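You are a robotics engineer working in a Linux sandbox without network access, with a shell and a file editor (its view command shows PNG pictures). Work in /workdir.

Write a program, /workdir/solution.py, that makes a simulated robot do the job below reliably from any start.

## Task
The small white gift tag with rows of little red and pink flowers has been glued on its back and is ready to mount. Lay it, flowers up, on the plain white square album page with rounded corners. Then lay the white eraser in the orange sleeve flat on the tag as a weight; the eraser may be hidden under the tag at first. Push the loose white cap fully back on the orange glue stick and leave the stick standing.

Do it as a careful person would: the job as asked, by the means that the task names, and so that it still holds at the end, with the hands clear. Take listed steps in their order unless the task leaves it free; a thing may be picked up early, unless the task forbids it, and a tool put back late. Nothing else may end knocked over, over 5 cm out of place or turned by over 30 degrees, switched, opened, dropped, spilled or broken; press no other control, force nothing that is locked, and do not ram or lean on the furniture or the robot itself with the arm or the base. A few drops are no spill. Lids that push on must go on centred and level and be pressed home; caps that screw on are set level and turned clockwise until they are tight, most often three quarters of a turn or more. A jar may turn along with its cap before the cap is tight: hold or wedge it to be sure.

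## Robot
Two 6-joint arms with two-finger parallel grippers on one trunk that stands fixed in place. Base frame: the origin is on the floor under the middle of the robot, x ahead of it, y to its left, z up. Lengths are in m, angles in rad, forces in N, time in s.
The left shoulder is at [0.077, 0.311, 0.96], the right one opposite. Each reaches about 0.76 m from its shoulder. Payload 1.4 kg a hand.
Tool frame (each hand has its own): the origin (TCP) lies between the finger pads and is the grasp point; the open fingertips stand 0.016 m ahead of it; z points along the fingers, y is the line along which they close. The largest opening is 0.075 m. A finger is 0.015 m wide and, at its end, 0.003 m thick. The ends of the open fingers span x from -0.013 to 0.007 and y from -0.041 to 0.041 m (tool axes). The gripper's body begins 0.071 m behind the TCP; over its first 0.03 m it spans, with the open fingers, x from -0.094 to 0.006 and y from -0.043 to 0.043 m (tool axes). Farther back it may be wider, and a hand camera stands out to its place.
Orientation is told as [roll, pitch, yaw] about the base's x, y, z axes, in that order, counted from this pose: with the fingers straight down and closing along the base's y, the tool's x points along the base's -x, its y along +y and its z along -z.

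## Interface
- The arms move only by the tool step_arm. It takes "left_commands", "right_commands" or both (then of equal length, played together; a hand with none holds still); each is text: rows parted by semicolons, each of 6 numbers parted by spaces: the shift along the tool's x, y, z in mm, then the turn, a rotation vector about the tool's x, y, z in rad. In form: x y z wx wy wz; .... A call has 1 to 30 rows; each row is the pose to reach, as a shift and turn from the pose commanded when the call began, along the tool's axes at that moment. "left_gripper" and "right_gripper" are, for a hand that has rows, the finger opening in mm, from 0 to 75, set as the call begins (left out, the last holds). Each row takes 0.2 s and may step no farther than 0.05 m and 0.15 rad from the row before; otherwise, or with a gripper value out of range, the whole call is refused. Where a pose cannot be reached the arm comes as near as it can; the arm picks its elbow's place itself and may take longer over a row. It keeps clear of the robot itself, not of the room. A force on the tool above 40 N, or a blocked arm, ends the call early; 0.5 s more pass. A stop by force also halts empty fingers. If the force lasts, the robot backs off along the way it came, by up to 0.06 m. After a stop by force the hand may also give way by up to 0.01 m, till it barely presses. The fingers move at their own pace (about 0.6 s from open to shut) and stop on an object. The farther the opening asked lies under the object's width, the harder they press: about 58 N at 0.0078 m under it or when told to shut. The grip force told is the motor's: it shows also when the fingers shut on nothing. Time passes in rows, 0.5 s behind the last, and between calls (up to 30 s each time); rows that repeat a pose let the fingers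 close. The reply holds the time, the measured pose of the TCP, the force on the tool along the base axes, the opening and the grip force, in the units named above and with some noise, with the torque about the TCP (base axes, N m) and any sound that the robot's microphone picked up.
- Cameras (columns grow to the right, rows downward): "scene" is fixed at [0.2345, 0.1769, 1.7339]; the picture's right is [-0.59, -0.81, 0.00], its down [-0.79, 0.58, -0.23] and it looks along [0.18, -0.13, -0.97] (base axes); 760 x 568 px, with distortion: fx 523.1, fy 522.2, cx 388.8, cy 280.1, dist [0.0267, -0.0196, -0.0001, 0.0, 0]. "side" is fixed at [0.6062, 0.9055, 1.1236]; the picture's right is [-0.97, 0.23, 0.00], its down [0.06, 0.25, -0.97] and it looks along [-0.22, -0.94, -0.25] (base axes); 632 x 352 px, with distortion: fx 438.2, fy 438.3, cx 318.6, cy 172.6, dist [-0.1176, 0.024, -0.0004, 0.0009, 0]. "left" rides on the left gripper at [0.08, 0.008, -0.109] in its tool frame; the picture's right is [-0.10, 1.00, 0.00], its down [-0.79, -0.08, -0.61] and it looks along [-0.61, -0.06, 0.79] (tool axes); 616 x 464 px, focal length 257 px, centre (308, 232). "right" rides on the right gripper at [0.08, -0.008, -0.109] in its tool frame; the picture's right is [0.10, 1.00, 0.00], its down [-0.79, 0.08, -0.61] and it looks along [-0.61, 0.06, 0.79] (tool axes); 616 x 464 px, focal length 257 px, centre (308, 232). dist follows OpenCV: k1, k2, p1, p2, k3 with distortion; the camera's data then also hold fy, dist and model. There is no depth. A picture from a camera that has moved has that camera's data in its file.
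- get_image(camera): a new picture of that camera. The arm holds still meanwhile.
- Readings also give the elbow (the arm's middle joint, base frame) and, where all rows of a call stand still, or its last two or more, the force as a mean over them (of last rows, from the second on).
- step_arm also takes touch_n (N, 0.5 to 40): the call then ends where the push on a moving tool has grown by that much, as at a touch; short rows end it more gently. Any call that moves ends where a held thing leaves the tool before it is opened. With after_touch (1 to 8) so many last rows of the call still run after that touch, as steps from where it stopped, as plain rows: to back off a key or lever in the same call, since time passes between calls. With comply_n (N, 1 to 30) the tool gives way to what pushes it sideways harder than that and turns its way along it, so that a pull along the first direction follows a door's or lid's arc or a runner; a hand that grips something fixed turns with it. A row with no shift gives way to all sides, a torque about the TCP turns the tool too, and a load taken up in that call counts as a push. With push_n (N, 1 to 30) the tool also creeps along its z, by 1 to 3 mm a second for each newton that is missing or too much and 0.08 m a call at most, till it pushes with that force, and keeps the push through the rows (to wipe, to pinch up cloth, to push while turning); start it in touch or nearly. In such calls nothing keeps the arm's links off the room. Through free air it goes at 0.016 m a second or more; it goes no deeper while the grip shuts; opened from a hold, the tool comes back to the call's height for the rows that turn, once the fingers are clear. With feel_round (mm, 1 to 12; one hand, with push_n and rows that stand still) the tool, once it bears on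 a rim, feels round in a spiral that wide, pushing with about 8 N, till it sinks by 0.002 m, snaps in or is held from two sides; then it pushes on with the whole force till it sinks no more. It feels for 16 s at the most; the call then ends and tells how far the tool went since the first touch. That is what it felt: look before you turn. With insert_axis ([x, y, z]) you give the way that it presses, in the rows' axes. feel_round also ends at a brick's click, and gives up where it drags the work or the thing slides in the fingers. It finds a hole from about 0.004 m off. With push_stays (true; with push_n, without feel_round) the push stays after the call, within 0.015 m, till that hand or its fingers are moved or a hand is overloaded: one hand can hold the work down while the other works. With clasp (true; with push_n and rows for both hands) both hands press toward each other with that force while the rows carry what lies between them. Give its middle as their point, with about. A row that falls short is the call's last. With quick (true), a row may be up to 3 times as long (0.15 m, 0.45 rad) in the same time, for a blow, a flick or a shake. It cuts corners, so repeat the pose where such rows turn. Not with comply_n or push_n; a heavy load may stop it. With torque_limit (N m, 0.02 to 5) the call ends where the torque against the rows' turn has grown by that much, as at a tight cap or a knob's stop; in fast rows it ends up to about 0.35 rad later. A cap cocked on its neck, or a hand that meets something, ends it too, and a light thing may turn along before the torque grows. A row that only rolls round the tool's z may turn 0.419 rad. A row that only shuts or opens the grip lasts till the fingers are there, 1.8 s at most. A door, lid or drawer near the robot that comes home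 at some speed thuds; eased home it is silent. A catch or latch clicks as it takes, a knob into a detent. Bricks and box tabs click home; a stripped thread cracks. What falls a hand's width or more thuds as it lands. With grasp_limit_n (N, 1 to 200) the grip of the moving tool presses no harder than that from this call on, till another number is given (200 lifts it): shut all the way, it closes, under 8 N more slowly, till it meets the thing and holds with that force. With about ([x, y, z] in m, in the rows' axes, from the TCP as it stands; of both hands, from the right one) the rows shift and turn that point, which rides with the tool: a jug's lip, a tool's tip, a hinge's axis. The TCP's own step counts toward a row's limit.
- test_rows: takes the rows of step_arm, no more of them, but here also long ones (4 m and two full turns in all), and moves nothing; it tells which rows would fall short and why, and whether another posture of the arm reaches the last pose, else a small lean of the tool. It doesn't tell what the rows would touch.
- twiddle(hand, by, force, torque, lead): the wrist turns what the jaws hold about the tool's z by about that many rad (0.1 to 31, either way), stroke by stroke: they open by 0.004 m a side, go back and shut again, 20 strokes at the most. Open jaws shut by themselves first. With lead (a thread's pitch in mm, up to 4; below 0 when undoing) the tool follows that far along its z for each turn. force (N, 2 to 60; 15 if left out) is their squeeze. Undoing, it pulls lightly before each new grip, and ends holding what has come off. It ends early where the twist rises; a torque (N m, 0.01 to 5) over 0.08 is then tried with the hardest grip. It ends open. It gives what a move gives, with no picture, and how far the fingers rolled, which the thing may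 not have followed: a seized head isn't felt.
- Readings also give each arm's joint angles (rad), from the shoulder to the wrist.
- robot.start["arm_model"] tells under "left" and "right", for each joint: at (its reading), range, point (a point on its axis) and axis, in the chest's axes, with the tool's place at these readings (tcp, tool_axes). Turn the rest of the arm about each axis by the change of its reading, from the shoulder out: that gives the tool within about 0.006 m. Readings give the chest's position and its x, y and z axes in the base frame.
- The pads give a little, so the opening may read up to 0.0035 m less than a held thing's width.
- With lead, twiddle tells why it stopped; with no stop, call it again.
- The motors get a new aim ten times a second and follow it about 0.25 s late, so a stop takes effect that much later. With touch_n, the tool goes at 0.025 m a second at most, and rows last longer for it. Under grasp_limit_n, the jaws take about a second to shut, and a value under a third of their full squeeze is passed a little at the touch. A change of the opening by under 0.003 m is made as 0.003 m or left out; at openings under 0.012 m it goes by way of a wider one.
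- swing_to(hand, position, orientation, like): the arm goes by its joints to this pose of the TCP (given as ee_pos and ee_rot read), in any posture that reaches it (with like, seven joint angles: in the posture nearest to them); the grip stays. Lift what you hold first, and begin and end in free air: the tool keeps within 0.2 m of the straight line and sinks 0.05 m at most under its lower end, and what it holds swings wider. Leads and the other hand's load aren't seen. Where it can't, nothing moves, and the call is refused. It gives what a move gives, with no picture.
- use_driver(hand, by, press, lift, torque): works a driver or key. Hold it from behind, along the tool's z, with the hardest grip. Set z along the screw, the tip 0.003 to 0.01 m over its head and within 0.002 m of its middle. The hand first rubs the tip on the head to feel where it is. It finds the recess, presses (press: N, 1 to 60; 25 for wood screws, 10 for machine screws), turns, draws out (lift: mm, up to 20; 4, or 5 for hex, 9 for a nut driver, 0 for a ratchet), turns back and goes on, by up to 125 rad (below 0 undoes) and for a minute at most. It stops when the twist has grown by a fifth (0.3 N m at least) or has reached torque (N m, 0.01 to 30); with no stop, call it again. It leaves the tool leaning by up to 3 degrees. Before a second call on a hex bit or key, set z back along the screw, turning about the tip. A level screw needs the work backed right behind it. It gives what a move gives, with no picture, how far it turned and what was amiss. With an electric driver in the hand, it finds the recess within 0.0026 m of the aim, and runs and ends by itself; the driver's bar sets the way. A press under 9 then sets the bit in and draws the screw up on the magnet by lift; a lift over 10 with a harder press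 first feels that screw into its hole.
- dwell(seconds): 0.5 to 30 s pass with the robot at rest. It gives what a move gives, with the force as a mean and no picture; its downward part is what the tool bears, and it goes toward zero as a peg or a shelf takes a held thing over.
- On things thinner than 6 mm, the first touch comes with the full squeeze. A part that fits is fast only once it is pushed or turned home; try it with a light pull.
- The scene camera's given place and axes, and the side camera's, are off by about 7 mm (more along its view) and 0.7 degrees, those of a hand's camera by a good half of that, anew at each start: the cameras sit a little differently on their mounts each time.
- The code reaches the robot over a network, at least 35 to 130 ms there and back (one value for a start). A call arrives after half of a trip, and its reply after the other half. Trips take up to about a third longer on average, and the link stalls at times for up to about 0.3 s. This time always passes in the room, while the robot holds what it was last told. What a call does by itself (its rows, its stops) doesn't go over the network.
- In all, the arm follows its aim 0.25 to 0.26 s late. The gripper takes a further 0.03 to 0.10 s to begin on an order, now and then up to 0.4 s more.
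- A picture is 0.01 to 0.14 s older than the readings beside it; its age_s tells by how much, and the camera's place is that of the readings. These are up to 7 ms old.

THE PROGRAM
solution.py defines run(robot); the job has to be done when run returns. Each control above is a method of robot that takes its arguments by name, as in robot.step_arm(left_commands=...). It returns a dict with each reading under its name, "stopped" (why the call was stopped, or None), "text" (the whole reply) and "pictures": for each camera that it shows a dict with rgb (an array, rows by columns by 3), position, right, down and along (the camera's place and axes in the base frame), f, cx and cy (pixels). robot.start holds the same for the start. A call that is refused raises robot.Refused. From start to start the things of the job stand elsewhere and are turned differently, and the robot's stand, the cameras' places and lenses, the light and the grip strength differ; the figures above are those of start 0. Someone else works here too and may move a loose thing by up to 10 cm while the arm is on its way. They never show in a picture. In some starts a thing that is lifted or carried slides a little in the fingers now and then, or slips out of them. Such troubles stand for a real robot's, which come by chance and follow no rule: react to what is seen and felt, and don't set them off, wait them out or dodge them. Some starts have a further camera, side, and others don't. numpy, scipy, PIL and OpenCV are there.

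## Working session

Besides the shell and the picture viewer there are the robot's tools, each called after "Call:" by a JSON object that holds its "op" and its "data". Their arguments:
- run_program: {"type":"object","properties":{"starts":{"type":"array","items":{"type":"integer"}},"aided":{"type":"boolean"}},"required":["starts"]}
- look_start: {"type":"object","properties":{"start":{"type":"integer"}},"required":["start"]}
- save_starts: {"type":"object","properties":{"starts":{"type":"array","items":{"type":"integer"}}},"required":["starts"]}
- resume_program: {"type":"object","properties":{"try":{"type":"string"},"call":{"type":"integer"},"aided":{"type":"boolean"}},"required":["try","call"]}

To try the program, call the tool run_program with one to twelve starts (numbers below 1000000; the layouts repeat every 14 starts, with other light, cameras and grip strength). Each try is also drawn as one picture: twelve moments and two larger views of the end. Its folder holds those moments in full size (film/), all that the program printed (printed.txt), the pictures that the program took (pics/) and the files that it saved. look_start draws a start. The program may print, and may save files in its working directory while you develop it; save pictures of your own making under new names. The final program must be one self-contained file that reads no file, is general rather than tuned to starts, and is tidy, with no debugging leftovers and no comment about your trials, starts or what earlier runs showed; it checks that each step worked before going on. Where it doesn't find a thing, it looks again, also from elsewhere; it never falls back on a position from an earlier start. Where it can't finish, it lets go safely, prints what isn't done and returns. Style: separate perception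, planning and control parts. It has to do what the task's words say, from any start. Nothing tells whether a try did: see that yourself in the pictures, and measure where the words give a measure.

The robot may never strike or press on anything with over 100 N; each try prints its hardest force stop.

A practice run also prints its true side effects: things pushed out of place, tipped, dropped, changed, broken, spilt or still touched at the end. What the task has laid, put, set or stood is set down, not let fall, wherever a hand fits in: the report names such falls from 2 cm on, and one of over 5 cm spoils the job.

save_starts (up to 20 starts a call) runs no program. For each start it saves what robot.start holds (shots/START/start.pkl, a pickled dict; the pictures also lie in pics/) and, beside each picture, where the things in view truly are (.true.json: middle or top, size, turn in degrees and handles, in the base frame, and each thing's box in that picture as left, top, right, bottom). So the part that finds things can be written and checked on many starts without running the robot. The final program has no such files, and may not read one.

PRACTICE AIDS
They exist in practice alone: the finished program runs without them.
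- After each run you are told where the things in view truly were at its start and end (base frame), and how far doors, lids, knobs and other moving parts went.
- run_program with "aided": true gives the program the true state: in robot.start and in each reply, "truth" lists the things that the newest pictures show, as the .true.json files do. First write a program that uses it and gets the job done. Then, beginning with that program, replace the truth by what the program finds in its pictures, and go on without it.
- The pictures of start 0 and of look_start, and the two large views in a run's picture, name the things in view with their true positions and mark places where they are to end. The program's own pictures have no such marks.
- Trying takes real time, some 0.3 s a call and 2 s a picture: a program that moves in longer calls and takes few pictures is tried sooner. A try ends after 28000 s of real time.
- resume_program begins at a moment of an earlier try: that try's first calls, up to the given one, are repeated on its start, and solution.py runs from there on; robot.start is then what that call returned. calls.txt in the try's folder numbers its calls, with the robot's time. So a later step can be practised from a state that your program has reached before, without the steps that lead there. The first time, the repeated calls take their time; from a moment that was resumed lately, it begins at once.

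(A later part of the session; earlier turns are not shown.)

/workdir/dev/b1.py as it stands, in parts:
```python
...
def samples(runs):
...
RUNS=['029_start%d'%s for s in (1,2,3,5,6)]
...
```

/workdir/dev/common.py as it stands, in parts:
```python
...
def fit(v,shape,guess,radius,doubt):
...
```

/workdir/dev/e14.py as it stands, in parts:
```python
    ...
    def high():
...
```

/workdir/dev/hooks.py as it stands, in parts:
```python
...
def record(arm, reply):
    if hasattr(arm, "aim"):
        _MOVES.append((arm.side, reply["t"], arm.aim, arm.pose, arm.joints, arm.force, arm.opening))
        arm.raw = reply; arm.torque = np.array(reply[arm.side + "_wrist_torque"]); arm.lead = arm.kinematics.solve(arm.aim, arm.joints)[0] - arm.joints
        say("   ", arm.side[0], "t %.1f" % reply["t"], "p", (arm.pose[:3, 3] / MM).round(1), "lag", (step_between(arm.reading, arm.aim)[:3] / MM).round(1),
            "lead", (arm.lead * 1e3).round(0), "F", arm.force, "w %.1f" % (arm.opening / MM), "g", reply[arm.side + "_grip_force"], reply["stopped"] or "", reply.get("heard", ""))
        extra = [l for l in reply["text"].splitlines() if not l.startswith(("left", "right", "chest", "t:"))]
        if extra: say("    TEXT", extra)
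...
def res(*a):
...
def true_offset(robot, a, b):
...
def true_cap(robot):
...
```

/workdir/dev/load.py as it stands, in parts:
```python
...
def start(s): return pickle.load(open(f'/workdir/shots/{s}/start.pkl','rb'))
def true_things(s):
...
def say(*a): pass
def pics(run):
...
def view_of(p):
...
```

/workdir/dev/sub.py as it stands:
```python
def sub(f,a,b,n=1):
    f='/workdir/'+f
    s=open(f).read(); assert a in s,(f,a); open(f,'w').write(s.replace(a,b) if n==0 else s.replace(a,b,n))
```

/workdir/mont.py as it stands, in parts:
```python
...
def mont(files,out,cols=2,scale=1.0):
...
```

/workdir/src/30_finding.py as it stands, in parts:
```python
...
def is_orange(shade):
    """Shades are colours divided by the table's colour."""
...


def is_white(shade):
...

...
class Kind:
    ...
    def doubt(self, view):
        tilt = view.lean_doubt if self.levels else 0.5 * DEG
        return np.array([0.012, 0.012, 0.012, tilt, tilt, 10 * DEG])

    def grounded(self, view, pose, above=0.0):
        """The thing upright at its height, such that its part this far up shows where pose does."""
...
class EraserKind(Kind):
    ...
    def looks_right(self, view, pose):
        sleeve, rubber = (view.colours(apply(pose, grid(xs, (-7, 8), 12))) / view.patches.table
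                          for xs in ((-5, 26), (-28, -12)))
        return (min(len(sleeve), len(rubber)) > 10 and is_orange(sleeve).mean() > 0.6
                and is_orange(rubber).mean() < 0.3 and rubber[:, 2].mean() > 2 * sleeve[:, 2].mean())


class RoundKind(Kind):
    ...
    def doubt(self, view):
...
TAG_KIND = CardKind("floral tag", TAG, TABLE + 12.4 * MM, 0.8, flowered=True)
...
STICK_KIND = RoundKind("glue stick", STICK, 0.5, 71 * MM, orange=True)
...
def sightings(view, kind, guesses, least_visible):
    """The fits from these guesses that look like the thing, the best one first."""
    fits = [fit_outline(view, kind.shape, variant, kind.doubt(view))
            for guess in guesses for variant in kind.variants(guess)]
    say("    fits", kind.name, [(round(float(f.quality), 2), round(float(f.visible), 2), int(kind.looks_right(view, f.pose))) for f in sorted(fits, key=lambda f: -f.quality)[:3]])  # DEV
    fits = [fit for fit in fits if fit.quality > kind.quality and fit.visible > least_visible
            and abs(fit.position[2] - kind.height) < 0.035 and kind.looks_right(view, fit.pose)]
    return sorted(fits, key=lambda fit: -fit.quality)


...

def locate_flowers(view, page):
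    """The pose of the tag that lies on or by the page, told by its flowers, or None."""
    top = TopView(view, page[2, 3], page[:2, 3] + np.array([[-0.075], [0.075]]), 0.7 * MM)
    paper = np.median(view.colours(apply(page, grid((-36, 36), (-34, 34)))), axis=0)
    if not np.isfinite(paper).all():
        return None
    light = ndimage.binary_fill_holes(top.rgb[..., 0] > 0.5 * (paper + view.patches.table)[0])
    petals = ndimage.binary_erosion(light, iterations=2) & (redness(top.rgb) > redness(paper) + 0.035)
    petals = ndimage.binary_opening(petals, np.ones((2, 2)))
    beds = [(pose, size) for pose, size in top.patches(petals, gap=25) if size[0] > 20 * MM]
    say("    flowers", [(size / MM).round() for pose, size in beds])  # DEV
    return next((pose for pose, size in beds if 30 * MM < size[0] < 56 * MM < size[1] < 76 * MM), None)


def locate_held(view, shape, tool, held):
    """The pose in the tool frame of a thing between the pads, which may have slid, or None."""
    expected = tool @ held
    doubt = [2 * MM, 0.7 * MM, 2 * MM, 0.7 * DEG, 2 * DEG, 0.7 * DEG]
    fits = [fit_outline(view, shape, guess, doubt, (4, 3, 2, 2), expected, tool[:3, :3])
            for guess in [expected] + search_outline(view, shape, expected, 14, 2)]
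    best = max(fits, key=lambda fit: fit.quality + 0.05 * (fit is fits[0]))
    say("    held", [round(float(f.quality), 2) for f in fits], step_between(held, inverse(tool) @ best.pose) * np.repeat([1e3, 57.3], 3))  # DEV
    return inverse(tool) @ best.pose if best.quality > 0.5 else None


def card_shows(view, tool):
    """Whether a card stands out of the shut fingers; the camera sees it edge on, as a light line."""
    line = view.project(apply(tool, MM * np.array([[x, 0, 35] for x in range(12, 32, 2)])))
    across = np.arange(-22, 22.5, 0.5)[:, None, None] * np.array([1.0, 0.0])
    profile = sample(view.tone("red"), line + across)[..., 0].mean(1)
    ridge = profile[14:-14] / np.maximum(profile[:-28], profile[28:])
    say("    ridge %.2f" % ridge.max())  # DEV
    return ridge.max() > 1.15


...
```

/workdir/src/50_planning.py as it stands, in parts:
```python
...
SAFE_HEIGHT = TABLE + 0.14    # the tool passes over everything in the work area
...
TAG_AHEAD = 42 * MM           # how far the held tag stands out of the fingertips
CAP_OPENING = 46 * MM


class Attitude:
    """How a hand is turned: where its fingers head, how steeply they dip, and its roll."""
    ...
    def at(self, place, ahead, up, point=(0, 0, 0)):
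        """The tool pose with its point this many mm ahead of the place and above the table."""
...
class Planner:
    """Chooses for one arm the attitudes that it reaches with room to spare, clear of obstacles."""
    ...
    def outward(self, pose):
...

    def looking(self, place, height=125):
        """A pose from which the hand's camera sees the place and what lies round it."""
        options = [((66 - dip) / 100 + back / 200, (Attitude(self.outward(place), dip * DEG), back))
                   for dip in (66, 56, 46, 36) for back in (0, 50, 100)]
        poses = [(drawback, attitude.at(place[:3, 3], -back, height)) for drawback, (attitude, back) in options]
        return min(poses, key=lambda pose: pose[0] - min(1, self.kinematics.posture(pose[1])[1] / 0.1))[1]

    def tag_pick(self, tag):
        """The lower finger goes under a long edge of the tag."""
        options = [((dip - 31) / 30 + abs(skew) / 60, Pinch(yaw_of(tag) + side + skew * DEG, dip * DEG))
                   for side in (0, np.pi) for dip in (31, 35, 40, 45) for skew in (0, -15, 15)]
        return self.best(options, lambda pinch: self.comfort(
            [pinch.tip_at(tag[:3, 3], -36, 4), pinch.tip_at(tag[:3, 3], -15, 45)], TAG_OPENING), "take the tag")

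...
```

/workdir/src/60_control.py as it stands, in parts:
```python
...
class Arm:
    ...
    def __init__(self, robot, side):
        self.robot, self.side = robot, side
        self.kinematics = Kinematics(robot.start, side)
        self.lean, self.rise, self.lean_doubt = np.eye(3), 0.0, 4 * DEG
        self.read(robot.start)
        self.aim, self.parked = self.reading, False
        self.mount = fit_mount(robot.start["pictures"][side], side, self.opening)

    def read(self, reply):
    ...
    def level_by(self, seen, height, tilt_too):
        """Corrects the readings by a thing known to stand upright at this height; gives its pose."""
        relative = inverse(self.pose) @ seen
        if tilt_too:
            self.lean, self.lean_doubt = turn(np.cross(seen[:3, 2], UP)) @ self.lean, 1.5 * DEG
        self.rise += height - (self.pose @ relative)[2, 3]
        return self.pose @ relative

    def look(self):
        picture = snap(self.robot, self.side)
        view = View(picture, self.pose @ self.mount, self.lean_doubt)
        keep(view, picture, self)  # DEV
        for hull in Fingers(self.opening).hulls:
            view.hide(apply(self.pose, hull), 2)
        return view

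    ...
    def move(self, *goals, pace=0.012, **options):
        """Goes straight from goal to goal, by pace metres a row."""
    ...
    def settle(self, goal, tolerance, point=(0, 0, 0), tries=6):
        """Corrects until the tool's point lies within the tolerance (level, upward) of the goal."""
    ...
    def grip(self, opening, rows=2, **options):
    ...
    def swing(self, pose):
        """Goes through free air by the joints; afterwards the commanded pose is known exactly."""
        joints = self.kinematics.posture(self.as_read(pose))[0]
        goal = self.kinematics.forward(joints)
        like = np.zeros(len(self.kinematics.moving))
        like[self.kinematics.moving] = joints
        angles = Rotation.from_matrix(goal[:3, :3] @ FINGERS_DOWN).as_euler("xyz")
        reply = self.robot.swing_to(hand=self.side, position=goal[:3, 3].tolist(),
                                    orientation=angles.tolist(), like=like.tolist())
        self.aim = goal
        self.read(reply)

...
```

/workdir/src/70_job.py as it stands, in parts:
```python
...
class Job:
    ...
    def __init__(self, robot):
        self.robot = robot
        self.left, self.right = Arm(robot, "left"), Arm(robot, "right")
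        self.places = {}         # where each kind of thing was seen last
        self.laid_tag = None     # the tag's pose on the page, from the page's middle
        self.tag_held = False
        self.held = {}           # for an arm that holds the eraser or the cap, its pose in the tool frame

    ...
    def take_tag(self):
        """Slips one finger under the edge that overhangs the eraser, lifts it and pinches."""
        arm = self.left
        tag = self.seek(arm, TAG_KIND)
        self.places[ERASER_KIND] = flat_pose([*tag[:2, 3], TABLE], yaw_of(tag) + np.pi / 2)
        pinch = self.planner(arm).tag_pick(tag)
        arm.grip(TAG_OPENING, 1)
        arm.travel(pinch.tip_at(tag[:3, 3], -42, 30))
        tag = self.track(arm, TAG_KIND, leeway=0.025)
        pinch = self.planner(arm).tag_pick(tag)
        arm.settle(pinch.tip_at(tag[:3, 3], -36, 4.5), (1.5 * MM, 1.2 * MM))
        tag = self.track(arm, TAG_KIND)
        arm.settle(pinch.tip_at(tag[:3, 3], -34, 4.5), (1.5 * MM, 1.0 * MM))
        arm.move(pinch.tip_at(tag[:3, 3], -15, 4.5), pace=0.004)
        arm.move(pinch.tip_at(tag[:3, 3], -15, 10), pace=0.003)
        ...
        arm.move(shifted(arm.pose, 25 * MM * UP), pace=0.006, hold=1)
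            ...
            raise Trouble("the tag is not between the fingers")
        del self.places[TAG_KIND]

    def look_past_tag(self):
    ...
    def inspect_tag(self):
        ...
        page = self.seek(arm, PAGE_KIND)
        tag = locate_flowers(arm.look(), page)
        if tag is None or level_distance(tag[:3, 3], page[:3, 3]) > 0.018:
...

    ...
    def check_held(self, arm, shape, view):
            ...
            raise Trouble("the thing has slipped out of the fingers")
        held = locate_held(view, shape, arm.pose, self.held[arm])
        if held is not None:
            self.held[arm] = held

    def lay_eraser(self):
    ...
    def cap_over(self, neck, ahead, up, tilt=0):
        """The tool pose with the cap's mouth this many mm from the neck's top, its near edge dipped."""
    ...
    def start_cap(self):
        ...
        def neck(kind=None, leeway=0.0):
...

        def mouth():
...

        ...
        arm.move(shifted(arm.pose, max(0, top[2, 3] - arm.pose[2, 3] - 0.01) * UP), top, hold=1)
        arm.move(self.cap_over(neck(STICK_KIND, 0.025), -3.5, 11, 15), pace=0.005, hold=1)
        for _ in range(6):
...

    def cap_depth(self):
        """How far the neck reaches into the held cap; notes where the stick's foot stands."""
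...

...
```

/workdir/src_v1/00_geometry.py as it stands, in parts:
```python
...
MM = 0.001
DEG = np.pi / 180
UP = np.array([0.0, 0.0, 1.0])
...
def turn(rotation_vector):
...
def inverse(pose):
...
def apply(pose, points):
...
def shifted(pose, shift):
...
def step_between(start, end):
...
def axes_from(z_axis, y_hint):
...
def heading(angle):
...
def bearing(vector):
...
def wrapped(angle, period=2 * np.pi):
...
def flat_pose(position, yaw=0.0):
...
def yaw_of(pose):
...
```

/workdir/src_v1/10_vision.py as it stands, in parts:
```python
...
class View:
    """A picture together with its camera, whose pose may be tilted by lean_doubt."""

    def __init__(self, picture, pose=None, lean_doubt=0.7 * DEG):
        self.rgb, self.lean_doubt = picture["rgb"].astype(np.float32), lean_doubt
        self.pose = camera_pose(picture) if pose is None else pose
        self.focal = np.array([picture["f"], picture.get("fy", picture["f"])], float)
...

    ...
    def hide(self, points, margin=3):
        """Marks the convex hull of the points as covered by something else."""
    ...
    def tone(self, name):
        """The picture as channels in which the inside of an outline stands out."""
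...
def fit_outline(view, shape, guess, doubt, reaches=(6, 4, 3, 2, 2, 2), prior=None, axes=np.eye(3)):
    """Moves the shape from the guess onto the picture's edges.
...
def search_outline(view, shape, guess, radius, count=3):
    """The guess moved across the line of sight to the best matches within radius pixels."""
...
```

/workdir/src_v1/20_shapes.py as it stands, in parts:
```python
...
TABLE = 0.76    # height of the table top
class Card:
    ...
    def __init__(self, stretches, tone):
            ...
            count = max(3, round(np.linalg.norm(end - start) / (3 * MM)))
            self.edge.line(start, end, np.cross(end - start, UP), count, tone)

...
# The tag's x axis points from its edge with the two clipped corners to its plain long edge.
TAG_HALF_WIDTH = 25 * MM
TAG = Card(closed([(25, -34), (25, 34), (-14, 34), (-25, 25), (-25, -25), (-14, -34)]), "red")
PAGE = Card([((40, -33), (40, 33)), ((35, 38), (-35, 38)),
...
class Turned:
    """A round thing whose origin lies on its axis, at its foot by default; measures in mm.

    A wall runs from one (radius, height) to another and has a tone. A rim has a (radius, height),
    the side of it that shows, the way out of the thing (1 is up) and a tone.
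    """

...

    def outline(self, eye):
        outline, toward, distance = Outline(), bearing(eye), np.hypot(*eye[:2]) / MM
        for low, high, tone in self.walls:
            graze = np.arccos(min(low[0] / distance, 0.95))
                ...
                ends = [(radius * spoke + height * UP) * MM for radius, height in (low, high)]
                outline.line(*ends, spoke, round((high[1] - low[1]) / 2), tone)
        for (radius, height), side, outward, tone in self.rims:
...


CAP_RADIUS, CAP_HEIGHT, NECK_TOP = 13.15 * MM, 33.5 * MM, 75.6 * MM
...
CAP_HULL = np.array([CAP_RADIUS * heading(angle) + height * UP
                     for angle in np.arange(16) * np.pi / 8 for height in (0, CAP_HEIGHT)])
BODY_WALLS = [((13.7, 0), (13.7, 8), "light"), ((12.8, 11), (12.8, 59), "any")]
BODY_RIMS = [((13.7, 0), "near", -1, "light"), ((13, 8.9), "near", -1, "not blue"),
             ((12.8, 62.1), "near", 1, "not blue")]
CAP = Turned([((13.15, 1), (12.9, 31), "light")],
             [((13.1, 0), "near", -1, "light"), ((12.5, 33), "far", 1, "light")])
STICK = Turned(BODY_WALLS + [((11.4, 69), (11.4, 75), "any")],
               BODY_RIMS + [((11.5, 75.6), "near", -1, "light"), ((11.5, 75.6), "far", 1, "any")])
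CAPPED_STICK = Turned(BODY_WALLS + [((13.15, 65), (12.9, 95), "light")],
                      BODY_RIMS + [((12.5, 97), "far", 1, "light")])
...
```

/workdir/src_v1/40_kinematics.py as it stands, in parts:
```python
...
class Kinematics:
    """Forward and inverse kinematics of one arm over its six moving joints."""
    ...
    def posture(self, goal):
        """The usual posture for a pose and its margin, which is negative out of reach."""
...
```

View /workdir/v/a.png

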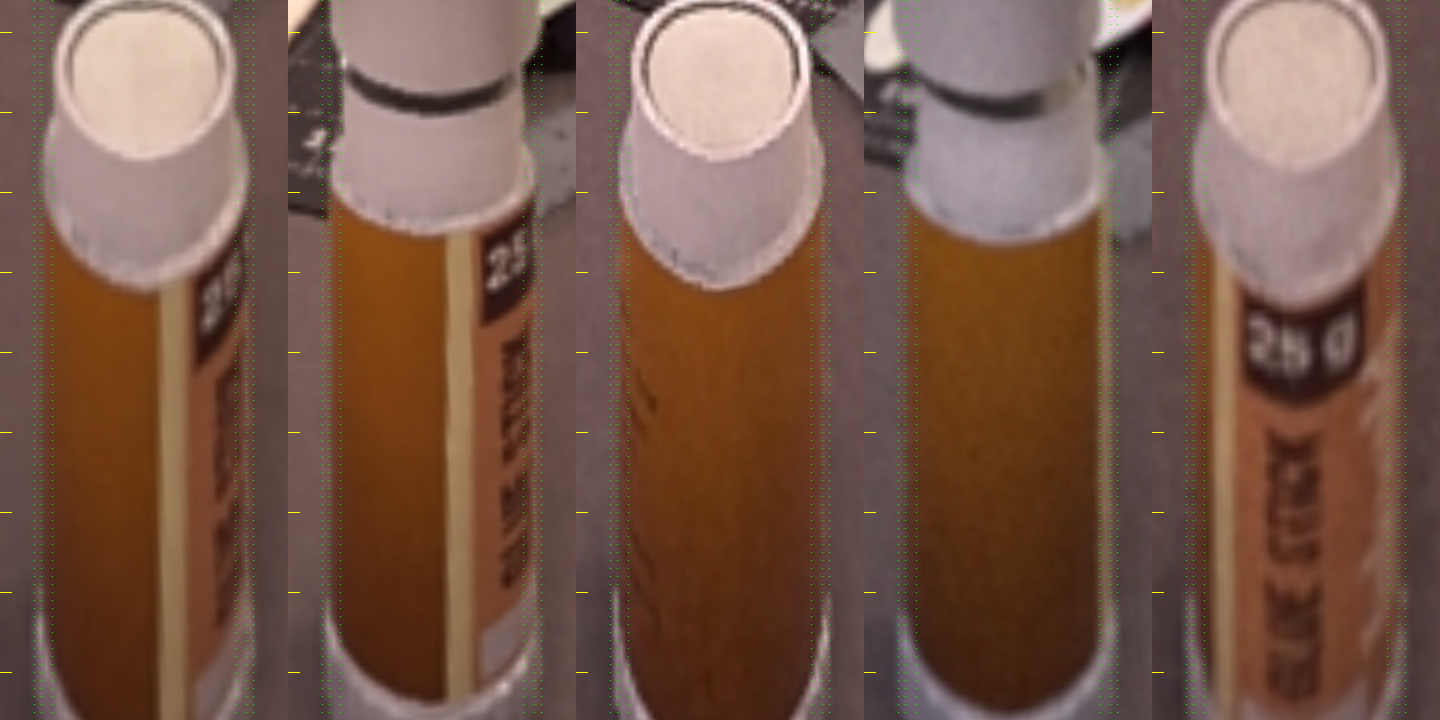

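```bash
cd /workdir && python3 - <<'E'
import sys; sys.path.insert(0,'dev')
from sub import sub
sub('src/20_shapes.py','''    A wall runs from one (radius, height) to another and has a tone. A rim has a (radius, height),
    the side of it that shows, the way out of the thing (1 is up) and a tone.''','''    A wall runs from one (radius, height) to another and has a count of points and a tone. A rim has
    a (radius, height), the side of it that shows, the way out of the thing (1 is up) and a tone.''')
sub('src/20_shapes.py','for low, high, tone in self.walls','for low, high, count, tone in self.walls')
sub('src/20_shapes.py','round((high[1] - low[1]) / 2), tone)','count, tone)')
sub('src/20_shapes.py','''[((13.7, 0), (13.7, 8), "light"), ((12.8, 11), (12.8, 59), "any")]''','''[((13.7, 0), (13.7, 8), 4, "light"), ((12.8, 11), (12.8, 59), 24, "any")]''')
sub('src/20_shapes.py','(12.9, 31), "light"','(12.9, 31), 15, "light"')
sub('src/20_shapes.py','(11.4, 75), "any"','(11.4, 75), 3, "any"')
sub('src/20_shapes.py','(12.9, 95), "light"','(12.9, 95), 15, "light"')
E
cat > dev/b3.py <<'E'
from b1 import *
D=[]
for run,S in samples(RUNS):
    L=[]
    for k,p,held,true,z in S:
        if z<0.8545: continue
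        v=view_of(p); v.lean_doubt=1.5*DEG; v.hide(apply(p['tool']@held,CAP_HULL),2); L.append((v,true,p,z))
    D.append(L[:10])
def bench(name,shape,dz=.012,search=True,verbose=False):
    rng=np.random.default_rng(0); out=[]
    for L in D:
        E=[]
        for v,true,p,z in L:
            g=shifted(true,rng.normal(0,1,3)*[.003,.003,.002]); d=STICK_KIND.doubt(v); d[2]=dz
            f=max([fit_outline(v,shape,x,d,prior=g) for x in [g]+(search_outline(v,shape,g,25,2) if search else [])],key=lambda f:f.quality)
            e=(apply(f.pose,NECK_TOP*UP)-apply(true,NECK_TOP*UP))@turn(bearing(p['tool'][:3,2])*UP)/MM
            E.append(np.r_[e,f.quality])
        E=np.array(E); out.append('%5.1f±%3.1f y%4.1f q%.2f'%(E[:,0].mean(),E[:,0].std(),E[:,1].mean(),E[:,3].min()))
        if verbose: print('      ',E[:,0].round(1),E[:,3])
    print('%-14s'%name,' | '.join(out))
def model(nw=24,rw=12.8,far='any',nk=4,nn=3,tn='any',h0=69,rn=11.4,collar=0,top=True):
    walls=[((13.7,0),(13.7,8),nk,'light')]+[((rw,11),(rw,59),nw,'any')]*(nw>0)+[((rn,h0),(rn,75),nn,tn)]+[((12.85,61.5),(12.85,64.5),collar,'light')]*(collar>0)
    return Turned(walls,BODY_RIMS+[((11.5,75.6),'near',-1,'light')]*top+[((11.5,75.6),'far',1,far)])
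if __name__=='__main__':
    bench('old',model())
    bench('nowalls',model(nw=0))
    bench('nw4',model(nw=4,rw=12.5))
    bench('white',model(nw=0,far='light',nn=8,tn='light',h0=67,collar=3))
    bench('white notop',model(nw=0,far='light',nn=8,tn='light',h0=67,collar=3,top=False))
    bench('white nw4',model(nw=4,rw=12.5,far='light',nn=8,tn='light',h0=67,collar=3))
    bench('white dz3',model(nw=0,far='light',nn=8,tn='light',h0=67,collar=3),dz=.003)
E
python3 dev/b3.py
```

```text
old              4.6±2.6 y 0.8 q0.48 |   4.0±1.1 y 0.1 q0.58 |   6.8±7.5 y-0.4 q0.55 |   6.7±4.1 y 0.9 q0.59 |   2.5±0.2 y-0.1 q0.73
nowalls         -1.7±3.6 y-0.2 q0.44 |   3.1±1.1 y-0.1 q0.57 |   2.7±3.1 y-0.4 q0.55 |   2.5±1.6 y 0.2 q0.54 |   3.1±1.0 y 0.0 q0.80
nw4             -2.0±3.2 y-0.2 q0.44 |   2.3±1.0 y-0.0 q0.55 |   2.1±3.0 y-0.3 q0.54 |   3.0±1.7 y 0.3 q0.52 |   1.8±0.3 y-0.1 q0.73
white           -2.2±3.1 y-0.3 q0.41 |   1.4±0.9 y-0.1 q0.56 |   3.5±6.7 y-1.5 q0.59 |   1.7±1.8 y 0.1 q0.58 |   2.7±0.7 y-0.0 q0.71
white notop     -1.7±1.9 y-0.3 q0.42 |   1.5±1.0 y-0.1 q0.61 |   3.3±6.6 y-1.5 q0.54 |   2.2±2.7 y 0.1 q0.48 |   2.7±0.7 y-0.0 q0.71
white nw4       -2.2±2.9 y-0.3 q0.42 |   1.2±0.9 y-0.0 q0.56 |   3.4±6.9 y-1.5 q0.57 |   1.7±1.8 y 0.1 q0.57 |   1.6±0.3 y-0.2 q0.68
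white dz3       -2.1±3.0 y-0.3 q0.40 |   1.4±0.9 y-0.1 q0.56 |   1.1±1.6 y 0.0 q0.54 |   1.7±1.8 y 0.1 q0.58 |   2.6±0.7 y-0.0 q0.71
```

```bash
cd /workdir && grep -E "PIC|fits|flowers|RES" runs/029_start4/dev.txt | sed -n 16,24p | cut -c1-130; grep -E "PIC|fits|flowers|RES|held|track" runs/029_start6/dev.txt | sed -n 22,70p | cut -c1-130
```

```text
    PIC 6 left
    fits album page [(0.68, 0.83, 1), (0.62, 0.67, 1), (0.61, 0.67, 1)]
    fits album page [(0.95, 0.84, 1), (0.71, 0.86, 1)]
    PIC 7 left
    fits album page [(0.97, 0.59, 1), (0.97, 0.59, 1), (0.97, 0.59, 1)]
    PIC 8 left
    fits album page [(0.98, 0.38, 1), (0.98, 0.38, 1), (0.98, 0.38, 1)]
    PIC 9 left
    flowers []
  track album page [-0.2  -0.17  0.    0.    0.    0.21]
    PIC 8 left
    fits album page [(0.96, 0.76, 1), (0.96, 0.76, 1), (0.96, 0.76, 1)]
    PIC 9 left
    flowers [array([45., 64.])]
RES tag on page [-2.77  0.07] 2 ('true', array([ 1., -1.,  1.]), -146.0, 34.0)
    PIC 10 left
    fits eraser [(0.67, 1.0, 1), (0.67, 1.0, 1), (0.38, 1.0, 1)]
    PIC 11 left
    fits eraser [(0.63, 1.0, 1), (0.63, 1.0, 1), (0.63, 1.0, 1)]
  track eraser [2.41 0.17 0.   0.45 2.03 0.17]
    PIC 12 left
    fits eraser [(0.62, 1.0, 1), (0.62, 1.0, 1), (0.62, 1.0, 1)]
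  track eraser [-0.2  -0.01  0.    0.87  0.85 -0.03]
    PIC 13 left
    held [0.96, 0.96, 0.96] [-0.85  0.59  0.24  0.35 -0.42 -0.39]
    PIC 14 left
    held [0.94, 0.94, 0.94] [-0.12 -0.04  0.07  0.03  0.05 -0.08]
    fits album page [(0.94, 0.6, 1), (0.94, 0.6, 1), (0.93, 0.57, 1)]
  track album page [-0.89 -1.41  0.   -0.    0.   -0.33]
    PIC 15 left
    held [0.95, 0.95, 0.95] [ 0.08  0.   -0.06 -0.02 -0.37 -0.01]
    fits album page [(0.94, 0.52, 1), (0.94, 0.52, 1), (0.93, 0.57, 1)]
  track album page [-1.96  2.2   0.    0.    0.   90.06]
    PIC 16 left
    fits eraser [(0.87, 1.0, 0), (0.47, 1.0, 0), (0.41, 1.0, 0)]
    fits eraser [(0.85, 1.0, 0), (0.85, 1.0, 0), (0.18, 1.0, 1)]
RES eraser None ('true', array([-7.,  4.,  6.]), -144.0, -146.0)
RES TROUBLE the eraser does not lie on the tag tag[533,-41,761]-146/0 page[532,-40,760]34/0 eraser[526,-37,767]-144/0 stick[603,-1
    PIC 17 left
    fits eraser [(0.05, 1.0, 0), (0.04, 1.0, 0), (0.0, 1.0, 0)]
    fits eraser [(0.55, 0.77, 1), (0.5, 1.0, 1), (0.34, 1.0, 1)]
    PIC 18 left
    fits eraser [(0.62, 1.0, 1), (0.43, 1.0, 1), (0.38, 1.0, 0)]
    PIC 19 left
    fits eraser [(0.49, 1.0, 0), (0.49, 1.0, 0), (0.48, 1.0, 0)]
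    fits eraser [(0.51, 1.0, 0), (0.48, 1.0, 1), (0.45, 1.0, 0)]
  track eraser [-3.83 -0.77  0.    0.49  2.31 -2.55]
    PIC 20 left
    fits eraser [(0.55, 1.0, 0), (0.54, 1.0, 0), (0.34, 1.0, 0)]
    fits eraser [(0.52, 0.96, 0), (0.52, 1.0, 0), (0.17, 1.0, 1)]
  track eraser [ 0.73 -0.5   0.    0.36 -0.74  1.38]
    PIC 21 left
    held [0.95, 0.95, 0.95] [-1.66  0.42 -0.92 -1.02 -1.52 -0.09]
    PIC 22 left
    held [0.94, 0.94, 0.94] [-0.03  0.04 -0.03 -0.26  0.2  -0.28]
    fits album page [(0.95, 0.66, 1), (0.95, 0.66, 1), (0.95, 0.62, 1)]
  track album page [ 3.34 -1.54  0.    0.   -0.   89.88]
    PIC 23 left
```

```bash
cd /workdir && python3 - <<'E'
import sys; sys.path.insert(0,'dev')
from load import *
ims=[]
for run,k in (('029_start4',9),('029_start6',16),('029_start6',19),('029_start6',9)):
    ims.append(pics(run)[k]['picture']['rgb'][:330,:,::-1])
mont(ims,'v/a.png',2,1)
E
```

```text
(no output)
```

View /workdir/v/a.png

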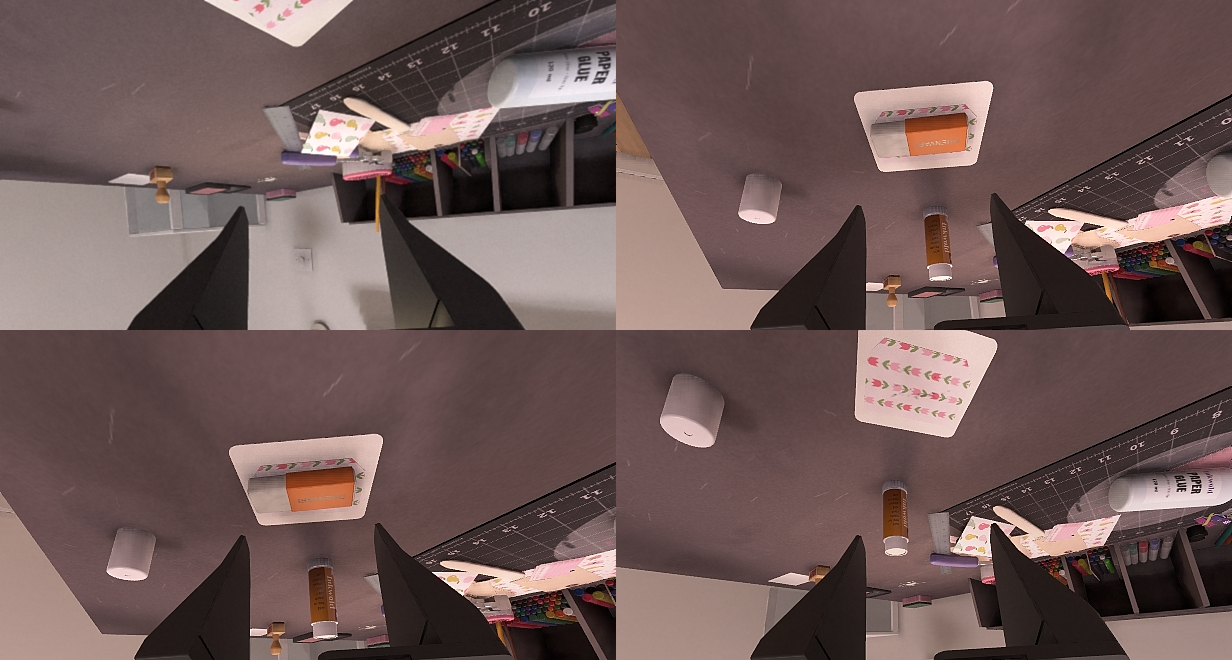

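```bash
cd /workdir && python3 - <<'E'
import sys; sys.path.insert(0,'dev')
from sub import sub
# shapes
sub('src/20_shapes.py','''((12.8, 11), (12.8, 59), 24, "any")]''','''((12.5, 11), (12.5, 59), 4, "any"),
              ((12.85, 61.5), (12.85, 64), 3, "light")]''')
sub('src/20_shapes.py','''[((11.4, 69), (11.4, 75), 3, "any")]''','''[((11.4, 67), (11.4, 75), 8, "light")]''')
sub('src/20_shapes.py','''"far", 1, "any")''','''"far", 1, "light")''')
# height prior
sub('src/10_vision.py','''whose pose may be tilted by lean_doubt."""''','''whose tilt and height are in some doubt."""''')
sub('src/10_vision.py','''lean_doubt=0.7 * DEG):
        self.rgb, self.lean_doubt = picture["rgb"].astype(np.float32), lean_doubt
''','''lean_doubt=0.7 * DEG, rise_doubt=12 * MM):
        self.rgb = picture["rgb"].astype(np.float32)
        self.lean_doubt, self.rise_doubt = lean_doubt, rise_doubt
''')
sub('src/30_finding.py','np.array([0.012, 0.012, 0.012, tilt','np.array([0.012, 0.012, view.rise_doubt, tilt')
sub('src/60_control.py','self.lean, self.rise, self.lean_doubt = np.eye(3), 0.0, 4 * DEG','self.lean, self.rise, self.lean_doubt, self.rise_doubt = np.eye(3), 0.0, 4 * DEG, 12 * MM')
sub('src/60_control.py','''        self.rise += height - (self.pose @ relative)[2, 3]
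''','''        self.rise += height - (self.pose @ relative)[2, 3]
        self.rise_doubt = 3 * MM
''')
sub('src/60_control.py','self.mount, self.lean_doubt)','self.mount, self.lean_doubt, self.rise_doubt)')
sub('src/60_control.py','''"w %.1f"''' if False else '''        self.aim = goal
        self.read(reply)''','''        self.aim, self.rise_doubt = goal, max(self.rise_doubt, 6 * MM)
        self.read(reply)''')
sub('src/30_finding.py','''    fits = [fit_outline(view, kind.shape, variant, kind.doubt(view))
''','''    fits = [fit_outline(view, kind.shape, variant, kind.doubt(view), prior=kind.grounded(view, variant))
''')
sub('src/30_finding.py','''        return (min(len(sleeve), len(rubber)) > 10 and is_orange(sleeve).mean() > 0.6
                and is_orange(rubber).mean() < 0.3 and rubber[:, 2].mean() > 2 * sleeve[:, 2].mean())''','''        return (min(len(sleeve), len(rubber)) > 10 and is_orange(sleeve).mean() > 0.5
                and is_orange(rubber).mean() < 0.3 and is_white(rubber).mean() > 0.5)''')
# held things
s=open('src/30_finding.py').read()
a=s.index('def locate_held'); b=s.index('def card_shows')
s=s[:a]+'''def locate_held(view, shape, tool, held):
    """The pose in the tool frame of a thing between the pads; it changes only if the thing has slid."""
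    expected = tool @ held
    axes = axes_from(expected[:3, 3] - view.pose[:3, 3], tool[:3, 1])
    doubt = np.array([3 * MM, 0.7 * MM, 0.3 * MM, 0.7 * DEG, 2 * DEG, 0.7 * DEG])
    in_place = fit_outline(view, shape, expected, doubt / 100, (2,), axes=axes)
    fits = [fit_outline(view, shape, guess, doubt, (4, 3, 2, 2), expected, axes)
            for guess in [expected] + search_outline(view, shape, expected, 20, 2)]
    best = max(fits, key=lambda fit: fit.quality)
    say("    held %.2f" % in_place.quality, [round(float(f.quality), 2) for f in fits], step_between(held, inverse(tool) @ best.pose) * np.repeat([1e3, 57.3], 3))  # DEV
    return inverse(tool) @ best.pose if best.quality > max(0.45, in_place.quality + 0.15) else held


'''+s[b:]
open('src/30_finding.py','w').write(s)
sub('src/70_job.py','''        held = locate_held(view, shape, arm.pose, self.held[arm])
        if held is not None:
            self.held[arm] = held
''','''        held = locate_held(view, shape, arm.pose, self.held[arm])
        if held is not self.held[arm]: res("  slid", step_between(self.held[arm], held) * np.repeat([1e3, 57.3], 3))  # DEV
        self.held[arm] = held
''')
# looking
s=open('src/50_planning.py').read()
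a=s.index('    def looking'); b=s.index('    def tag_pick')
s=s[:a]+'''    def looking(self, place):
        """A pose at the safe height from which the hand's camera sees the place and what lies round it."""
        poses = [Attitude(self.outward(place), dip * DEG).at(place[:3, 3], -back, (SAFE_HEIGHT - TABLE) / MM)
                 for dip, back in ((66, 40), (58, 65), (50, 100), (42, 150), (36, 200))]
        return next((pose for pose in poses if self.kinematics.posture(pose)[1] > 0.05), poses[-1])

'''+s[b:]
open('src/50_planning.py','w').write(s)
# hooking
s=open('src/70_job.py').read()
a=s.index('        arm.move(self.cap_over(neck(STICK_KIND, 0.025)'); b=s.index('    def cap_depth')
s=s[:a]+'''        arm.move(self.cap_over(neck(STICK_KIND, 0.025), -7, 12, HOOK_TILT), pace=0.005, hold=1)
        for _ in range(6):
            rim = neck(STICK_KIND, 0.015)
            goal = self.cap_over(rim, -7, 2, HOOK_TILT)
            ahead, aside, up = (apply(goal, mouth()) - apply(arm.pose, mouth())) @ turn(self.capping.yaw * UP) / MM
            res("  over neck", np.array([ahead, aside, up]), true_offset(self.robot, "glue stick cap", "glue stick")[1:2])  # DEV
            if abs(ahead) < 3 and abs(aside) < 1.2 and abs(up) < 1.2:
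                break
            arm.settle(goal, (1.5 * MM, 1 * MM), mouth(), 3)
        arm.move(self.cap_over(rim, 5, 1.5, HOOK_TILT), pace=0.002)
        arm.look(); res("  dragged", true_offset(self.robot, "glue stick cap", "glue stick")[1:2], true_cap(self.robot))  # DEV
        arm.move(*(self.cap_over(rim, ahead, up, tilt)
                   for ahead, up, tilt in ((5, -1.5, 15), (4, -3, 10), (2.5, -5, 5), (1, -6, 0))), pace=0.002)

'''+s[b:]
open('src/70_job.py','w').write(s)
sub('src/50_planning.py','CAP_OPENING = 46 * MM\n','CAP_OPENING = 46 * MM\nHOOK_TILT = 22                # degrees that the cap leans while it is hooked over the neck\n')
# flowers' offset
sub('src/70_job.py','''        del self.places[TAG_KIND]
''','''        self.tag_turn = yaw_of(self.places.pop(TAG_KIND)) - pinch.yaw
''')
sub('src/70_job.py','''        self.tag_held = False
        arm.grip(8 * MM, 3)''','''        self.tag_held, self.tag_yaw = False, pinch.yaw + self.tag_turn
        arm.grip(8 * MM, 3)''')
sub('src/70_job.py','locate_flowers(arm.look(), page)','locate_flowers(arm.look(), page, self.tag_yaw)')
sub('src/30_finding.py','''def locate_flowers(view, page):
    """The pose of the tag that lies on or by the page, told by its flowers, or None."""''','''def locate_flowers(view, page, yaw):
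    """The pose of the tag that lies on or by the page, turned about so, told by its flowers, or None."""''')
sub('src/30_finding.py','''    return next((pose for pose, size in beds if 30 * MM < size[0] < 56 * MM < size[1] < 76 * MM), None)
''','''    for pose, size in beds:
        if 30 * MM < size[0] < 56 * MM < size[1] < 76 * MM:
            yaw += wrapped(yaw_of(pose) - yaw, np.pi)
            return flat_pose(pose[:3, 3] - FLOWERS_OFF_CENTRE * heading(yaw), yaw)
    return None
''')
sub('src/20_shapes.py','TAG_HALF_WIDTH = 25 * MM\n','FLOWERS_OFF_CENTRE = 3 * MM\n')
E
./mk.sh; python3 - <<'E'
import sys; sys.path.insert(0,'/workdir/dev')
from load import *
for s in range(14):
    st=start(s); T=true_things(s); out=[]
    for side,names in (('left',('floral tag','album page')),('right',('glue stick','glue stick cap'))):
        kin=Kinematics(st,side); pl=Planner(kin,[])
        for n in names:
            pose=pl.looking(flat_pose(T[n]['centre'])); out.append('%2.0f/%.2f'%(np.degrees(np.arcsin(-pose[2,2])),kin.posture(pose)[1]))
    print(s,out)
E
```

```text
0 ['66/0.54', '66/0.39', '66/0.34', '66/0.63']
1 ['66/0.67', '66/0.47', '66/0.72', '66/0.74']
2 ['66/0.67', '66/0.25', '66/0.32', '66/0.74']
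3 ['66/0.67', '66/0.44', '66/0.46', '66/0.75']
4 ['66/0.65', '58/0.14', '66/0.78', '66/0.78']
5 ['66/0.65', '66/0.54', '66/0.37', '66/0.78']
6 ['66/0.67', '66/0.18', '66/0.25', '66/0.74']
7 ['66/0.65', '66/0.59', '66/0.63', '66/0.78']
8 ['66/0.52', '66/0.33', '66/0.75', '66/0.67']
9 ['66/0.78', '66/0.44', '66/0.71', '66/0.84']
10 ['66/0.65', '66/0.34', '66/0.69', '66/0.78']
11 ['66/0.65', '66/0.40', '66/0.26', '66/0.78']
12 ['66/0.52', '50/0.32', '66/0.49', '66/0.67']
13 ['66/0.65', '66/0.32', '66/0.30', '66/0.78']
```

Call:
{"op": "run_program", "data": {"starts": [1,2,3,4,5], "aided": true}}

```text
start 1: the program ran to its end; ended at 138 s after 120 calls; force stops 0; side effects: none; picture: runs/030_start1/film.png
truly, at the start (base frame, m): floral tag middle [0.499, 0.26, 0.772], turned -90.0 degrees; album page middle [0.464, -0.014, 0.76], turned -2.0 degrees; eraser middle [0.5, 0.26, 0.766], turned -90.0 degrees; glue stick middle [0.477, -0.237, 0.803], turned -41.0 degrees; glue stick cap middle [0.44, -0.15, 0.777], turned -90.0 degrees; glue core middle [0.477, -0.237, 0.823], slid to -0.0 (shut 0.0, open 0.012); glue stick knob middle [0.477, -0.237, 0.764], turned to -0.0 degrees (shut 0.0, open 720.0)
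truly, at the end (base frame, m): floral tag middle [0.474, -0.013, 0.761], turned -91.0 degrees; album page middle [0.468, -0.012, 0.76], turned -3.0 degrees; eraser middle [0.468, -0.017, 0.767], turned -92.0 degrees; glue stick middle [0.476, -0.237, 0.803], turned -41.0 degrees; glue stick cap middle [0.476, -0.237, 0.841], turned -98.0 degrees; glue core middle [0.476, -0.237, 0.823], slid to 0.0 (shut 0.0, open 0.012); glue stick knob middle [0.476, -0.237, 0.764], turned to 0.0 degrees (shut 0.0, open 720.0)
truly, parts that move: glue core slides from 0 (shut) to 12 (open) mm: -0 at the start, -0 to -0 on the way, 0 at the end; glue stick knob turns from 0 (shut) to 720 (open) degrees: -0 at the start, -0 to -0 on the way, 0 at the end; tag end turns from 0 (shut) to 80 (open) degrees: 0 at the start, 0 to 0 on the way, 0 at the end; clip jaw turns from 0 (shut) to 32 (open) degrees: 2 at the start, 2 to 2 on the way, 2 at the end; tin lid turns from 0 (shut) to 115 (open) degrees: -0 at the start, -0 to -0 on the way, -0 at the end; booklet cover turns from 0 (shut) to 178 (open) degrees: -0 at the start, -0 to -0 on the way, -0 at the end; tag end turns from 0 (shut) to 80 (open) degrees: -0 at the start, -0 to -0 on the way, -0 at the end; tag end turns from 0 (shut) to 80 (open) degrees: 0 at the start, 0 to 0 on the way, 0 at the end

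start 2: the program ran to its end; ended at 130 s after 125 calls; force stops 0; side effects: none; picture: runs/030_start2/film.png
truly, at the start (base frame, m): floral tag middle [0.499, 0.26, 0.772], turned -90.0 degrees; album page middle [0.594, 0.105, 0.76], turned 44.0 degrees; eraser middle [0.5, 0.26, 0.766], turned -90.0 degrees; glue stick middle [0.596, -0.162, 0.803], turned -56.0 degrees; glue stick cap middle [0.44, -0.15, 0.777], turned -90.0 degrees; glue core middle [0.596, -0.162, 0.823], slid to -0.0 (shut 0.0, open 0.012); glue stick knob middle [0.596, -0.162, 0.764], turned to -0.0 degrees (shut 0.0, open 720.0)
truly, at the end (base frame, m): floral tag middle [0.593, 0.104, 0.761], turned -134.0 degrees; album page middle [0.594, 0.105, 0.76], turned 44.0 degrees; eraser middle [0.584, 0.109, 0.767], turned -133.0 degrees; glue stick middle [0.595, -0.163, 0.803], turned -55.0 degrees
truly, parts that move: glue core slides from 0 (shut) to 12 (open) mm: -0 at the start, -0 to -0 on the way, 0 at the end; glue stick knob turns from 0 (shut) to 720 (open) degrees: -0 at the start, -0 to -0 on the way, 0 at the end; clip jaw turns from 0 (shut) to 32 (open) degrees: 2 at the start, 2 to 2 on the way, 2 at the end; tag end turns from 0 (shut) to 80 (open) degrees: 0 at the start, 0 to 0 on the way, 0 at the end; tin lid turns from 0 (shut) to 115 (open) degrees: -0 at the start, -0 to -0 on the way, -0 at the end; booklet cover turns from 0 (shut) to 178 (open) degrees: -0 at the start, -0 to -0 on the way, -0 at the end; tag end turns from 0 (shut) to 80 (open) degrees: -0 at the start, -0 to -0 on the way, -0 at the end; tag end turns from 0 (shut) to 80 (open) degrees: 0 at the start, 0 to 0 on the way, 0 at the end

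start 3: the program ran to its end; ended at 125 s after 118 calls; force stops 0; side effects: none; picture: runs/030_start3/film.png
truly, at the start (base frame, m): floral tag middle [0.499, 0.26, 0.772], turned -90.0 degrees; album page middle [0.531, 0.076, 0.76], turned 136.0 degrees; eraser middle [0.5, 0.26, 0.766], turned -90.0 degrees; glue stick middle [0.544, -0.124, 0.803], turned -104.0 degrees; glue stick cap middle [0.44, -0.15, 0.777], turned -90.0 degrees; glue core middle [0.544, -0.124, 0.823], slid to -0.0 (shut 0.0, open 0.012); glue stick knob middle [0.544, -0.124, 0.764], turned to -0.0 degrees (shut 0.0, open 720.0)
truly, at the end (base frame, m): floral tag middle [0.533, 0.072, 0.761], turned -136.0 degrees; album page middle [0.531, 0.076, 0.76], turned 136.0 degrees; eraser middle [0.525, 0.074, 0.767], turned -133.0 degrees; glue stick middle [0.544, -0.124, 0.803], turned -104.0 degrees
truly, parts that move: glue core slides from 0 (shut) to 12 (open) mm: -0 at the start, -0 to -0 on the way, 0 at the end; glue stick knob turns from 0 (shut) to 720 (open) degrees: -0 at the start, -0 to 0.1 on the way, 0 at the end; clip jaw turns from 0 (shut) to 32 (open) degrees: 2 at the start, 2 to 2 on the way, 2 at the end; tag end turns from 0 (shut) to 80 (open) degrees: 0 at the start, 0 to 0 on the way, -0 at the end; tin lid turns from 0 (shut) to 115 (open) degrees: -0 at the start, -0 to -0 on the way, -0 at the end; booklet cover turns from 0 (shut) to 178 (open) degrees: -0 at the start, -0 to -0 on the way, -0 at the end; tag end turns from 0 (shut) to 80 (open) degrees: 0 at the start, 0 to 0 on the way, 0 at the end; tag end turns from 0 (shut) to 80 (open) degrees: -0 at the start, -0 to -0 on the way, -0 at the end

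start 4: the program ran to its end; ended at 225 s after 206 calls; force stops 0; side effects: glue stick tipped; glue stick on the floor; glue stick was pushed out of place; glue stick/cap is still touched; picture: runs/030_start4/film.png
truly, at the start (base frame, m): floral tag middle [0.499, 0.21, 0.772], turned -90.0 degrees; album page middle [0.586, -0.077, 0.76], turned -80.0 degrees; eraser middle [0.5, 0.21, 0.766], turned -90.0 degrees; glue stick middle [0.453, -0.326, 0.803], turned -100.0 degrees; glue core middle [0.453, -0.326, 0.823], slid to -0.0 (shut 0.0, open 0.012); glue stick cap middle [0.44, -0.2, 0.777], turned -90.0 degrees; glue stick knob middle [0.453, -0.326, 0.764], turned to -0.0 degrees (shut 0.0, open 720.0); plain gift tag middle [0.683, 0.415, 0.76], turned 121.0 degrees
truly, at the end (base frame, m): floral tag middle [0.59, -0.078, 0.761], turned -90.0 degrees; album page middle [0.588, -0.077, 0.76], turned -80.0 degrees; eraser middle [0.579, -0.08, 0.766], turned -101.0 degrees; glue stick middle [-0.102, 0.465, 0.013], turned 58.0 degrees; glue stick cap middle [0.413, 0.048, 0.908], turned -62.0 degrees; sewing clip middle [0.767, 0.102, 0.765], turned 4.0 degrees; clip jaw middle [0.769, 0.102, 0.768], turned to 2.0 degrees (shut 0.0, open 32.0); glue bottle middle [0.801, 0.064, 0.782], turned 146.0 degrees; booklet cover middle [0.814, 0.092, 0.764], turned to -0.0 degrees (shut 0.0, open 178.0); booklet middle [0.814, 0.093, 0.763], turned -78.0 degrees; bone folder middle [0.786, -0.111, 0.765], turned -174.0 degrees; pear card middle [0.775, -0.168, 0.776], turned 23.0 degrees; floral-backed gift tag middle [0.83, 0.116, 0.765], turned -177.0 degrees
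truly, parts that move: glue core slides from 0 (shut) to 12 (open) mm: -0 at the start, -0 to -0 on the way, 0 at the end; glue stick knob turns from 0 (shut) to 720 (open) degrees: -0 at the start, -0 to 0.1 on the way, 0.1 at the end; clip jaw turns from 0 (shut) to 32 (open) degrees: 2 at the start, 2 to 2 on the way, 2 at the end; tag end turns from 0 (shut) to 80 (open) degrees: 0 at the start, 0 to 0 on the way, -0 at the end; tin lid turns from 0 (shut) to 115 (open) degrees: -0 at the start, -0 to -0 on the way, -0 at the end; booklet cover turns from 0 (shut) to 178 (open) degrees: -0 at the start, -0 to -0 on the way, -0 at the end; tag end turns from 0 (shut) to 80 (open) degrees: 0 at the start, 0 to 0 on the way, 0 at the end; tag end turns from 0 (shut) to 80 (open) degrees: -0 at the start, -0 to -0 on the way, -0 at the end
Not done: the cap is not on the glue stick, because the glue stick is not to be seen.

start 5: the program ran to its end; ended at 128 s after 107 calls; force stops 0; side effects: none; picture: runs/030_start5/film.png
truly, at the start (base frame, m): floral tag middle [0.499, 0.21, 0.772], turned -90.0 degrees; album page middle [0.452, 0.008, 0.76], turned 45.0 degrees; eraser middle [0.5, 0.21, 0.766], turned -90.0 degrees; glue stick middle [0.591, -0.196, 0.803], turned 0.0 degrees; glue stick cap middle [0.44, -0.2, 0.777], turned -90.0 degrees; glue core middle [0.591, -0.196, 0.823], slid to -0.0 (shut 0.0, open 0.012); glue stick knob middle [0.591, -0.196, 0.764], turned to -0.0 degrees (shut 0.0, open 720.0)
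truly, at the end (base frame, m): floral tag middle [0.454, 0.008, 0.761], turned -137.0 degrees; album page middle [0.453, 0.007, 0.76], turned 45.0 degrees; eraser middle [0.445, 0.013, 0.767], turned -136.0 degrees; glue stick middle [0.591, -0.196, 0.803], turned 0.0 degrees
truly, parts that move: glue core slides from 0 (shut) to 12 (open) mm: -0 at the start, -0 to -0 on the way, -0 at the end; glue stick knob turns from 0 (shut) to 720 (open) degrees: -0 at the start, -0 to -0 on the way, -0 at the end; clip jaw turns from 0 (shut) to 32 (open) degrees: 2 at the start, 2 to 2 on the way, 2 at the end; tag end turns from 0 (shut) to 80 (open) degrees: 0 at the start, 0 to 0 on the way, 0 at the end; tin lid turns from 0 (shut) to 115 (open) degrees: -0 at the start, -0 to -0 on the way, -0 at the end; booklet cover turns from 0 (shut) to 178 (open) degrees: -0 at the start, -0 to -0 on the way, -0 at the end; tag end turns from 0 (shut) to 80 (open) degrees: -0 at the start, -0 to -0 on the way, -0 at the end; tag end turns from 0 (shut) to 80 (open) degrees: 0 at the start, 0 to 0 on the way, 0 at the end
```

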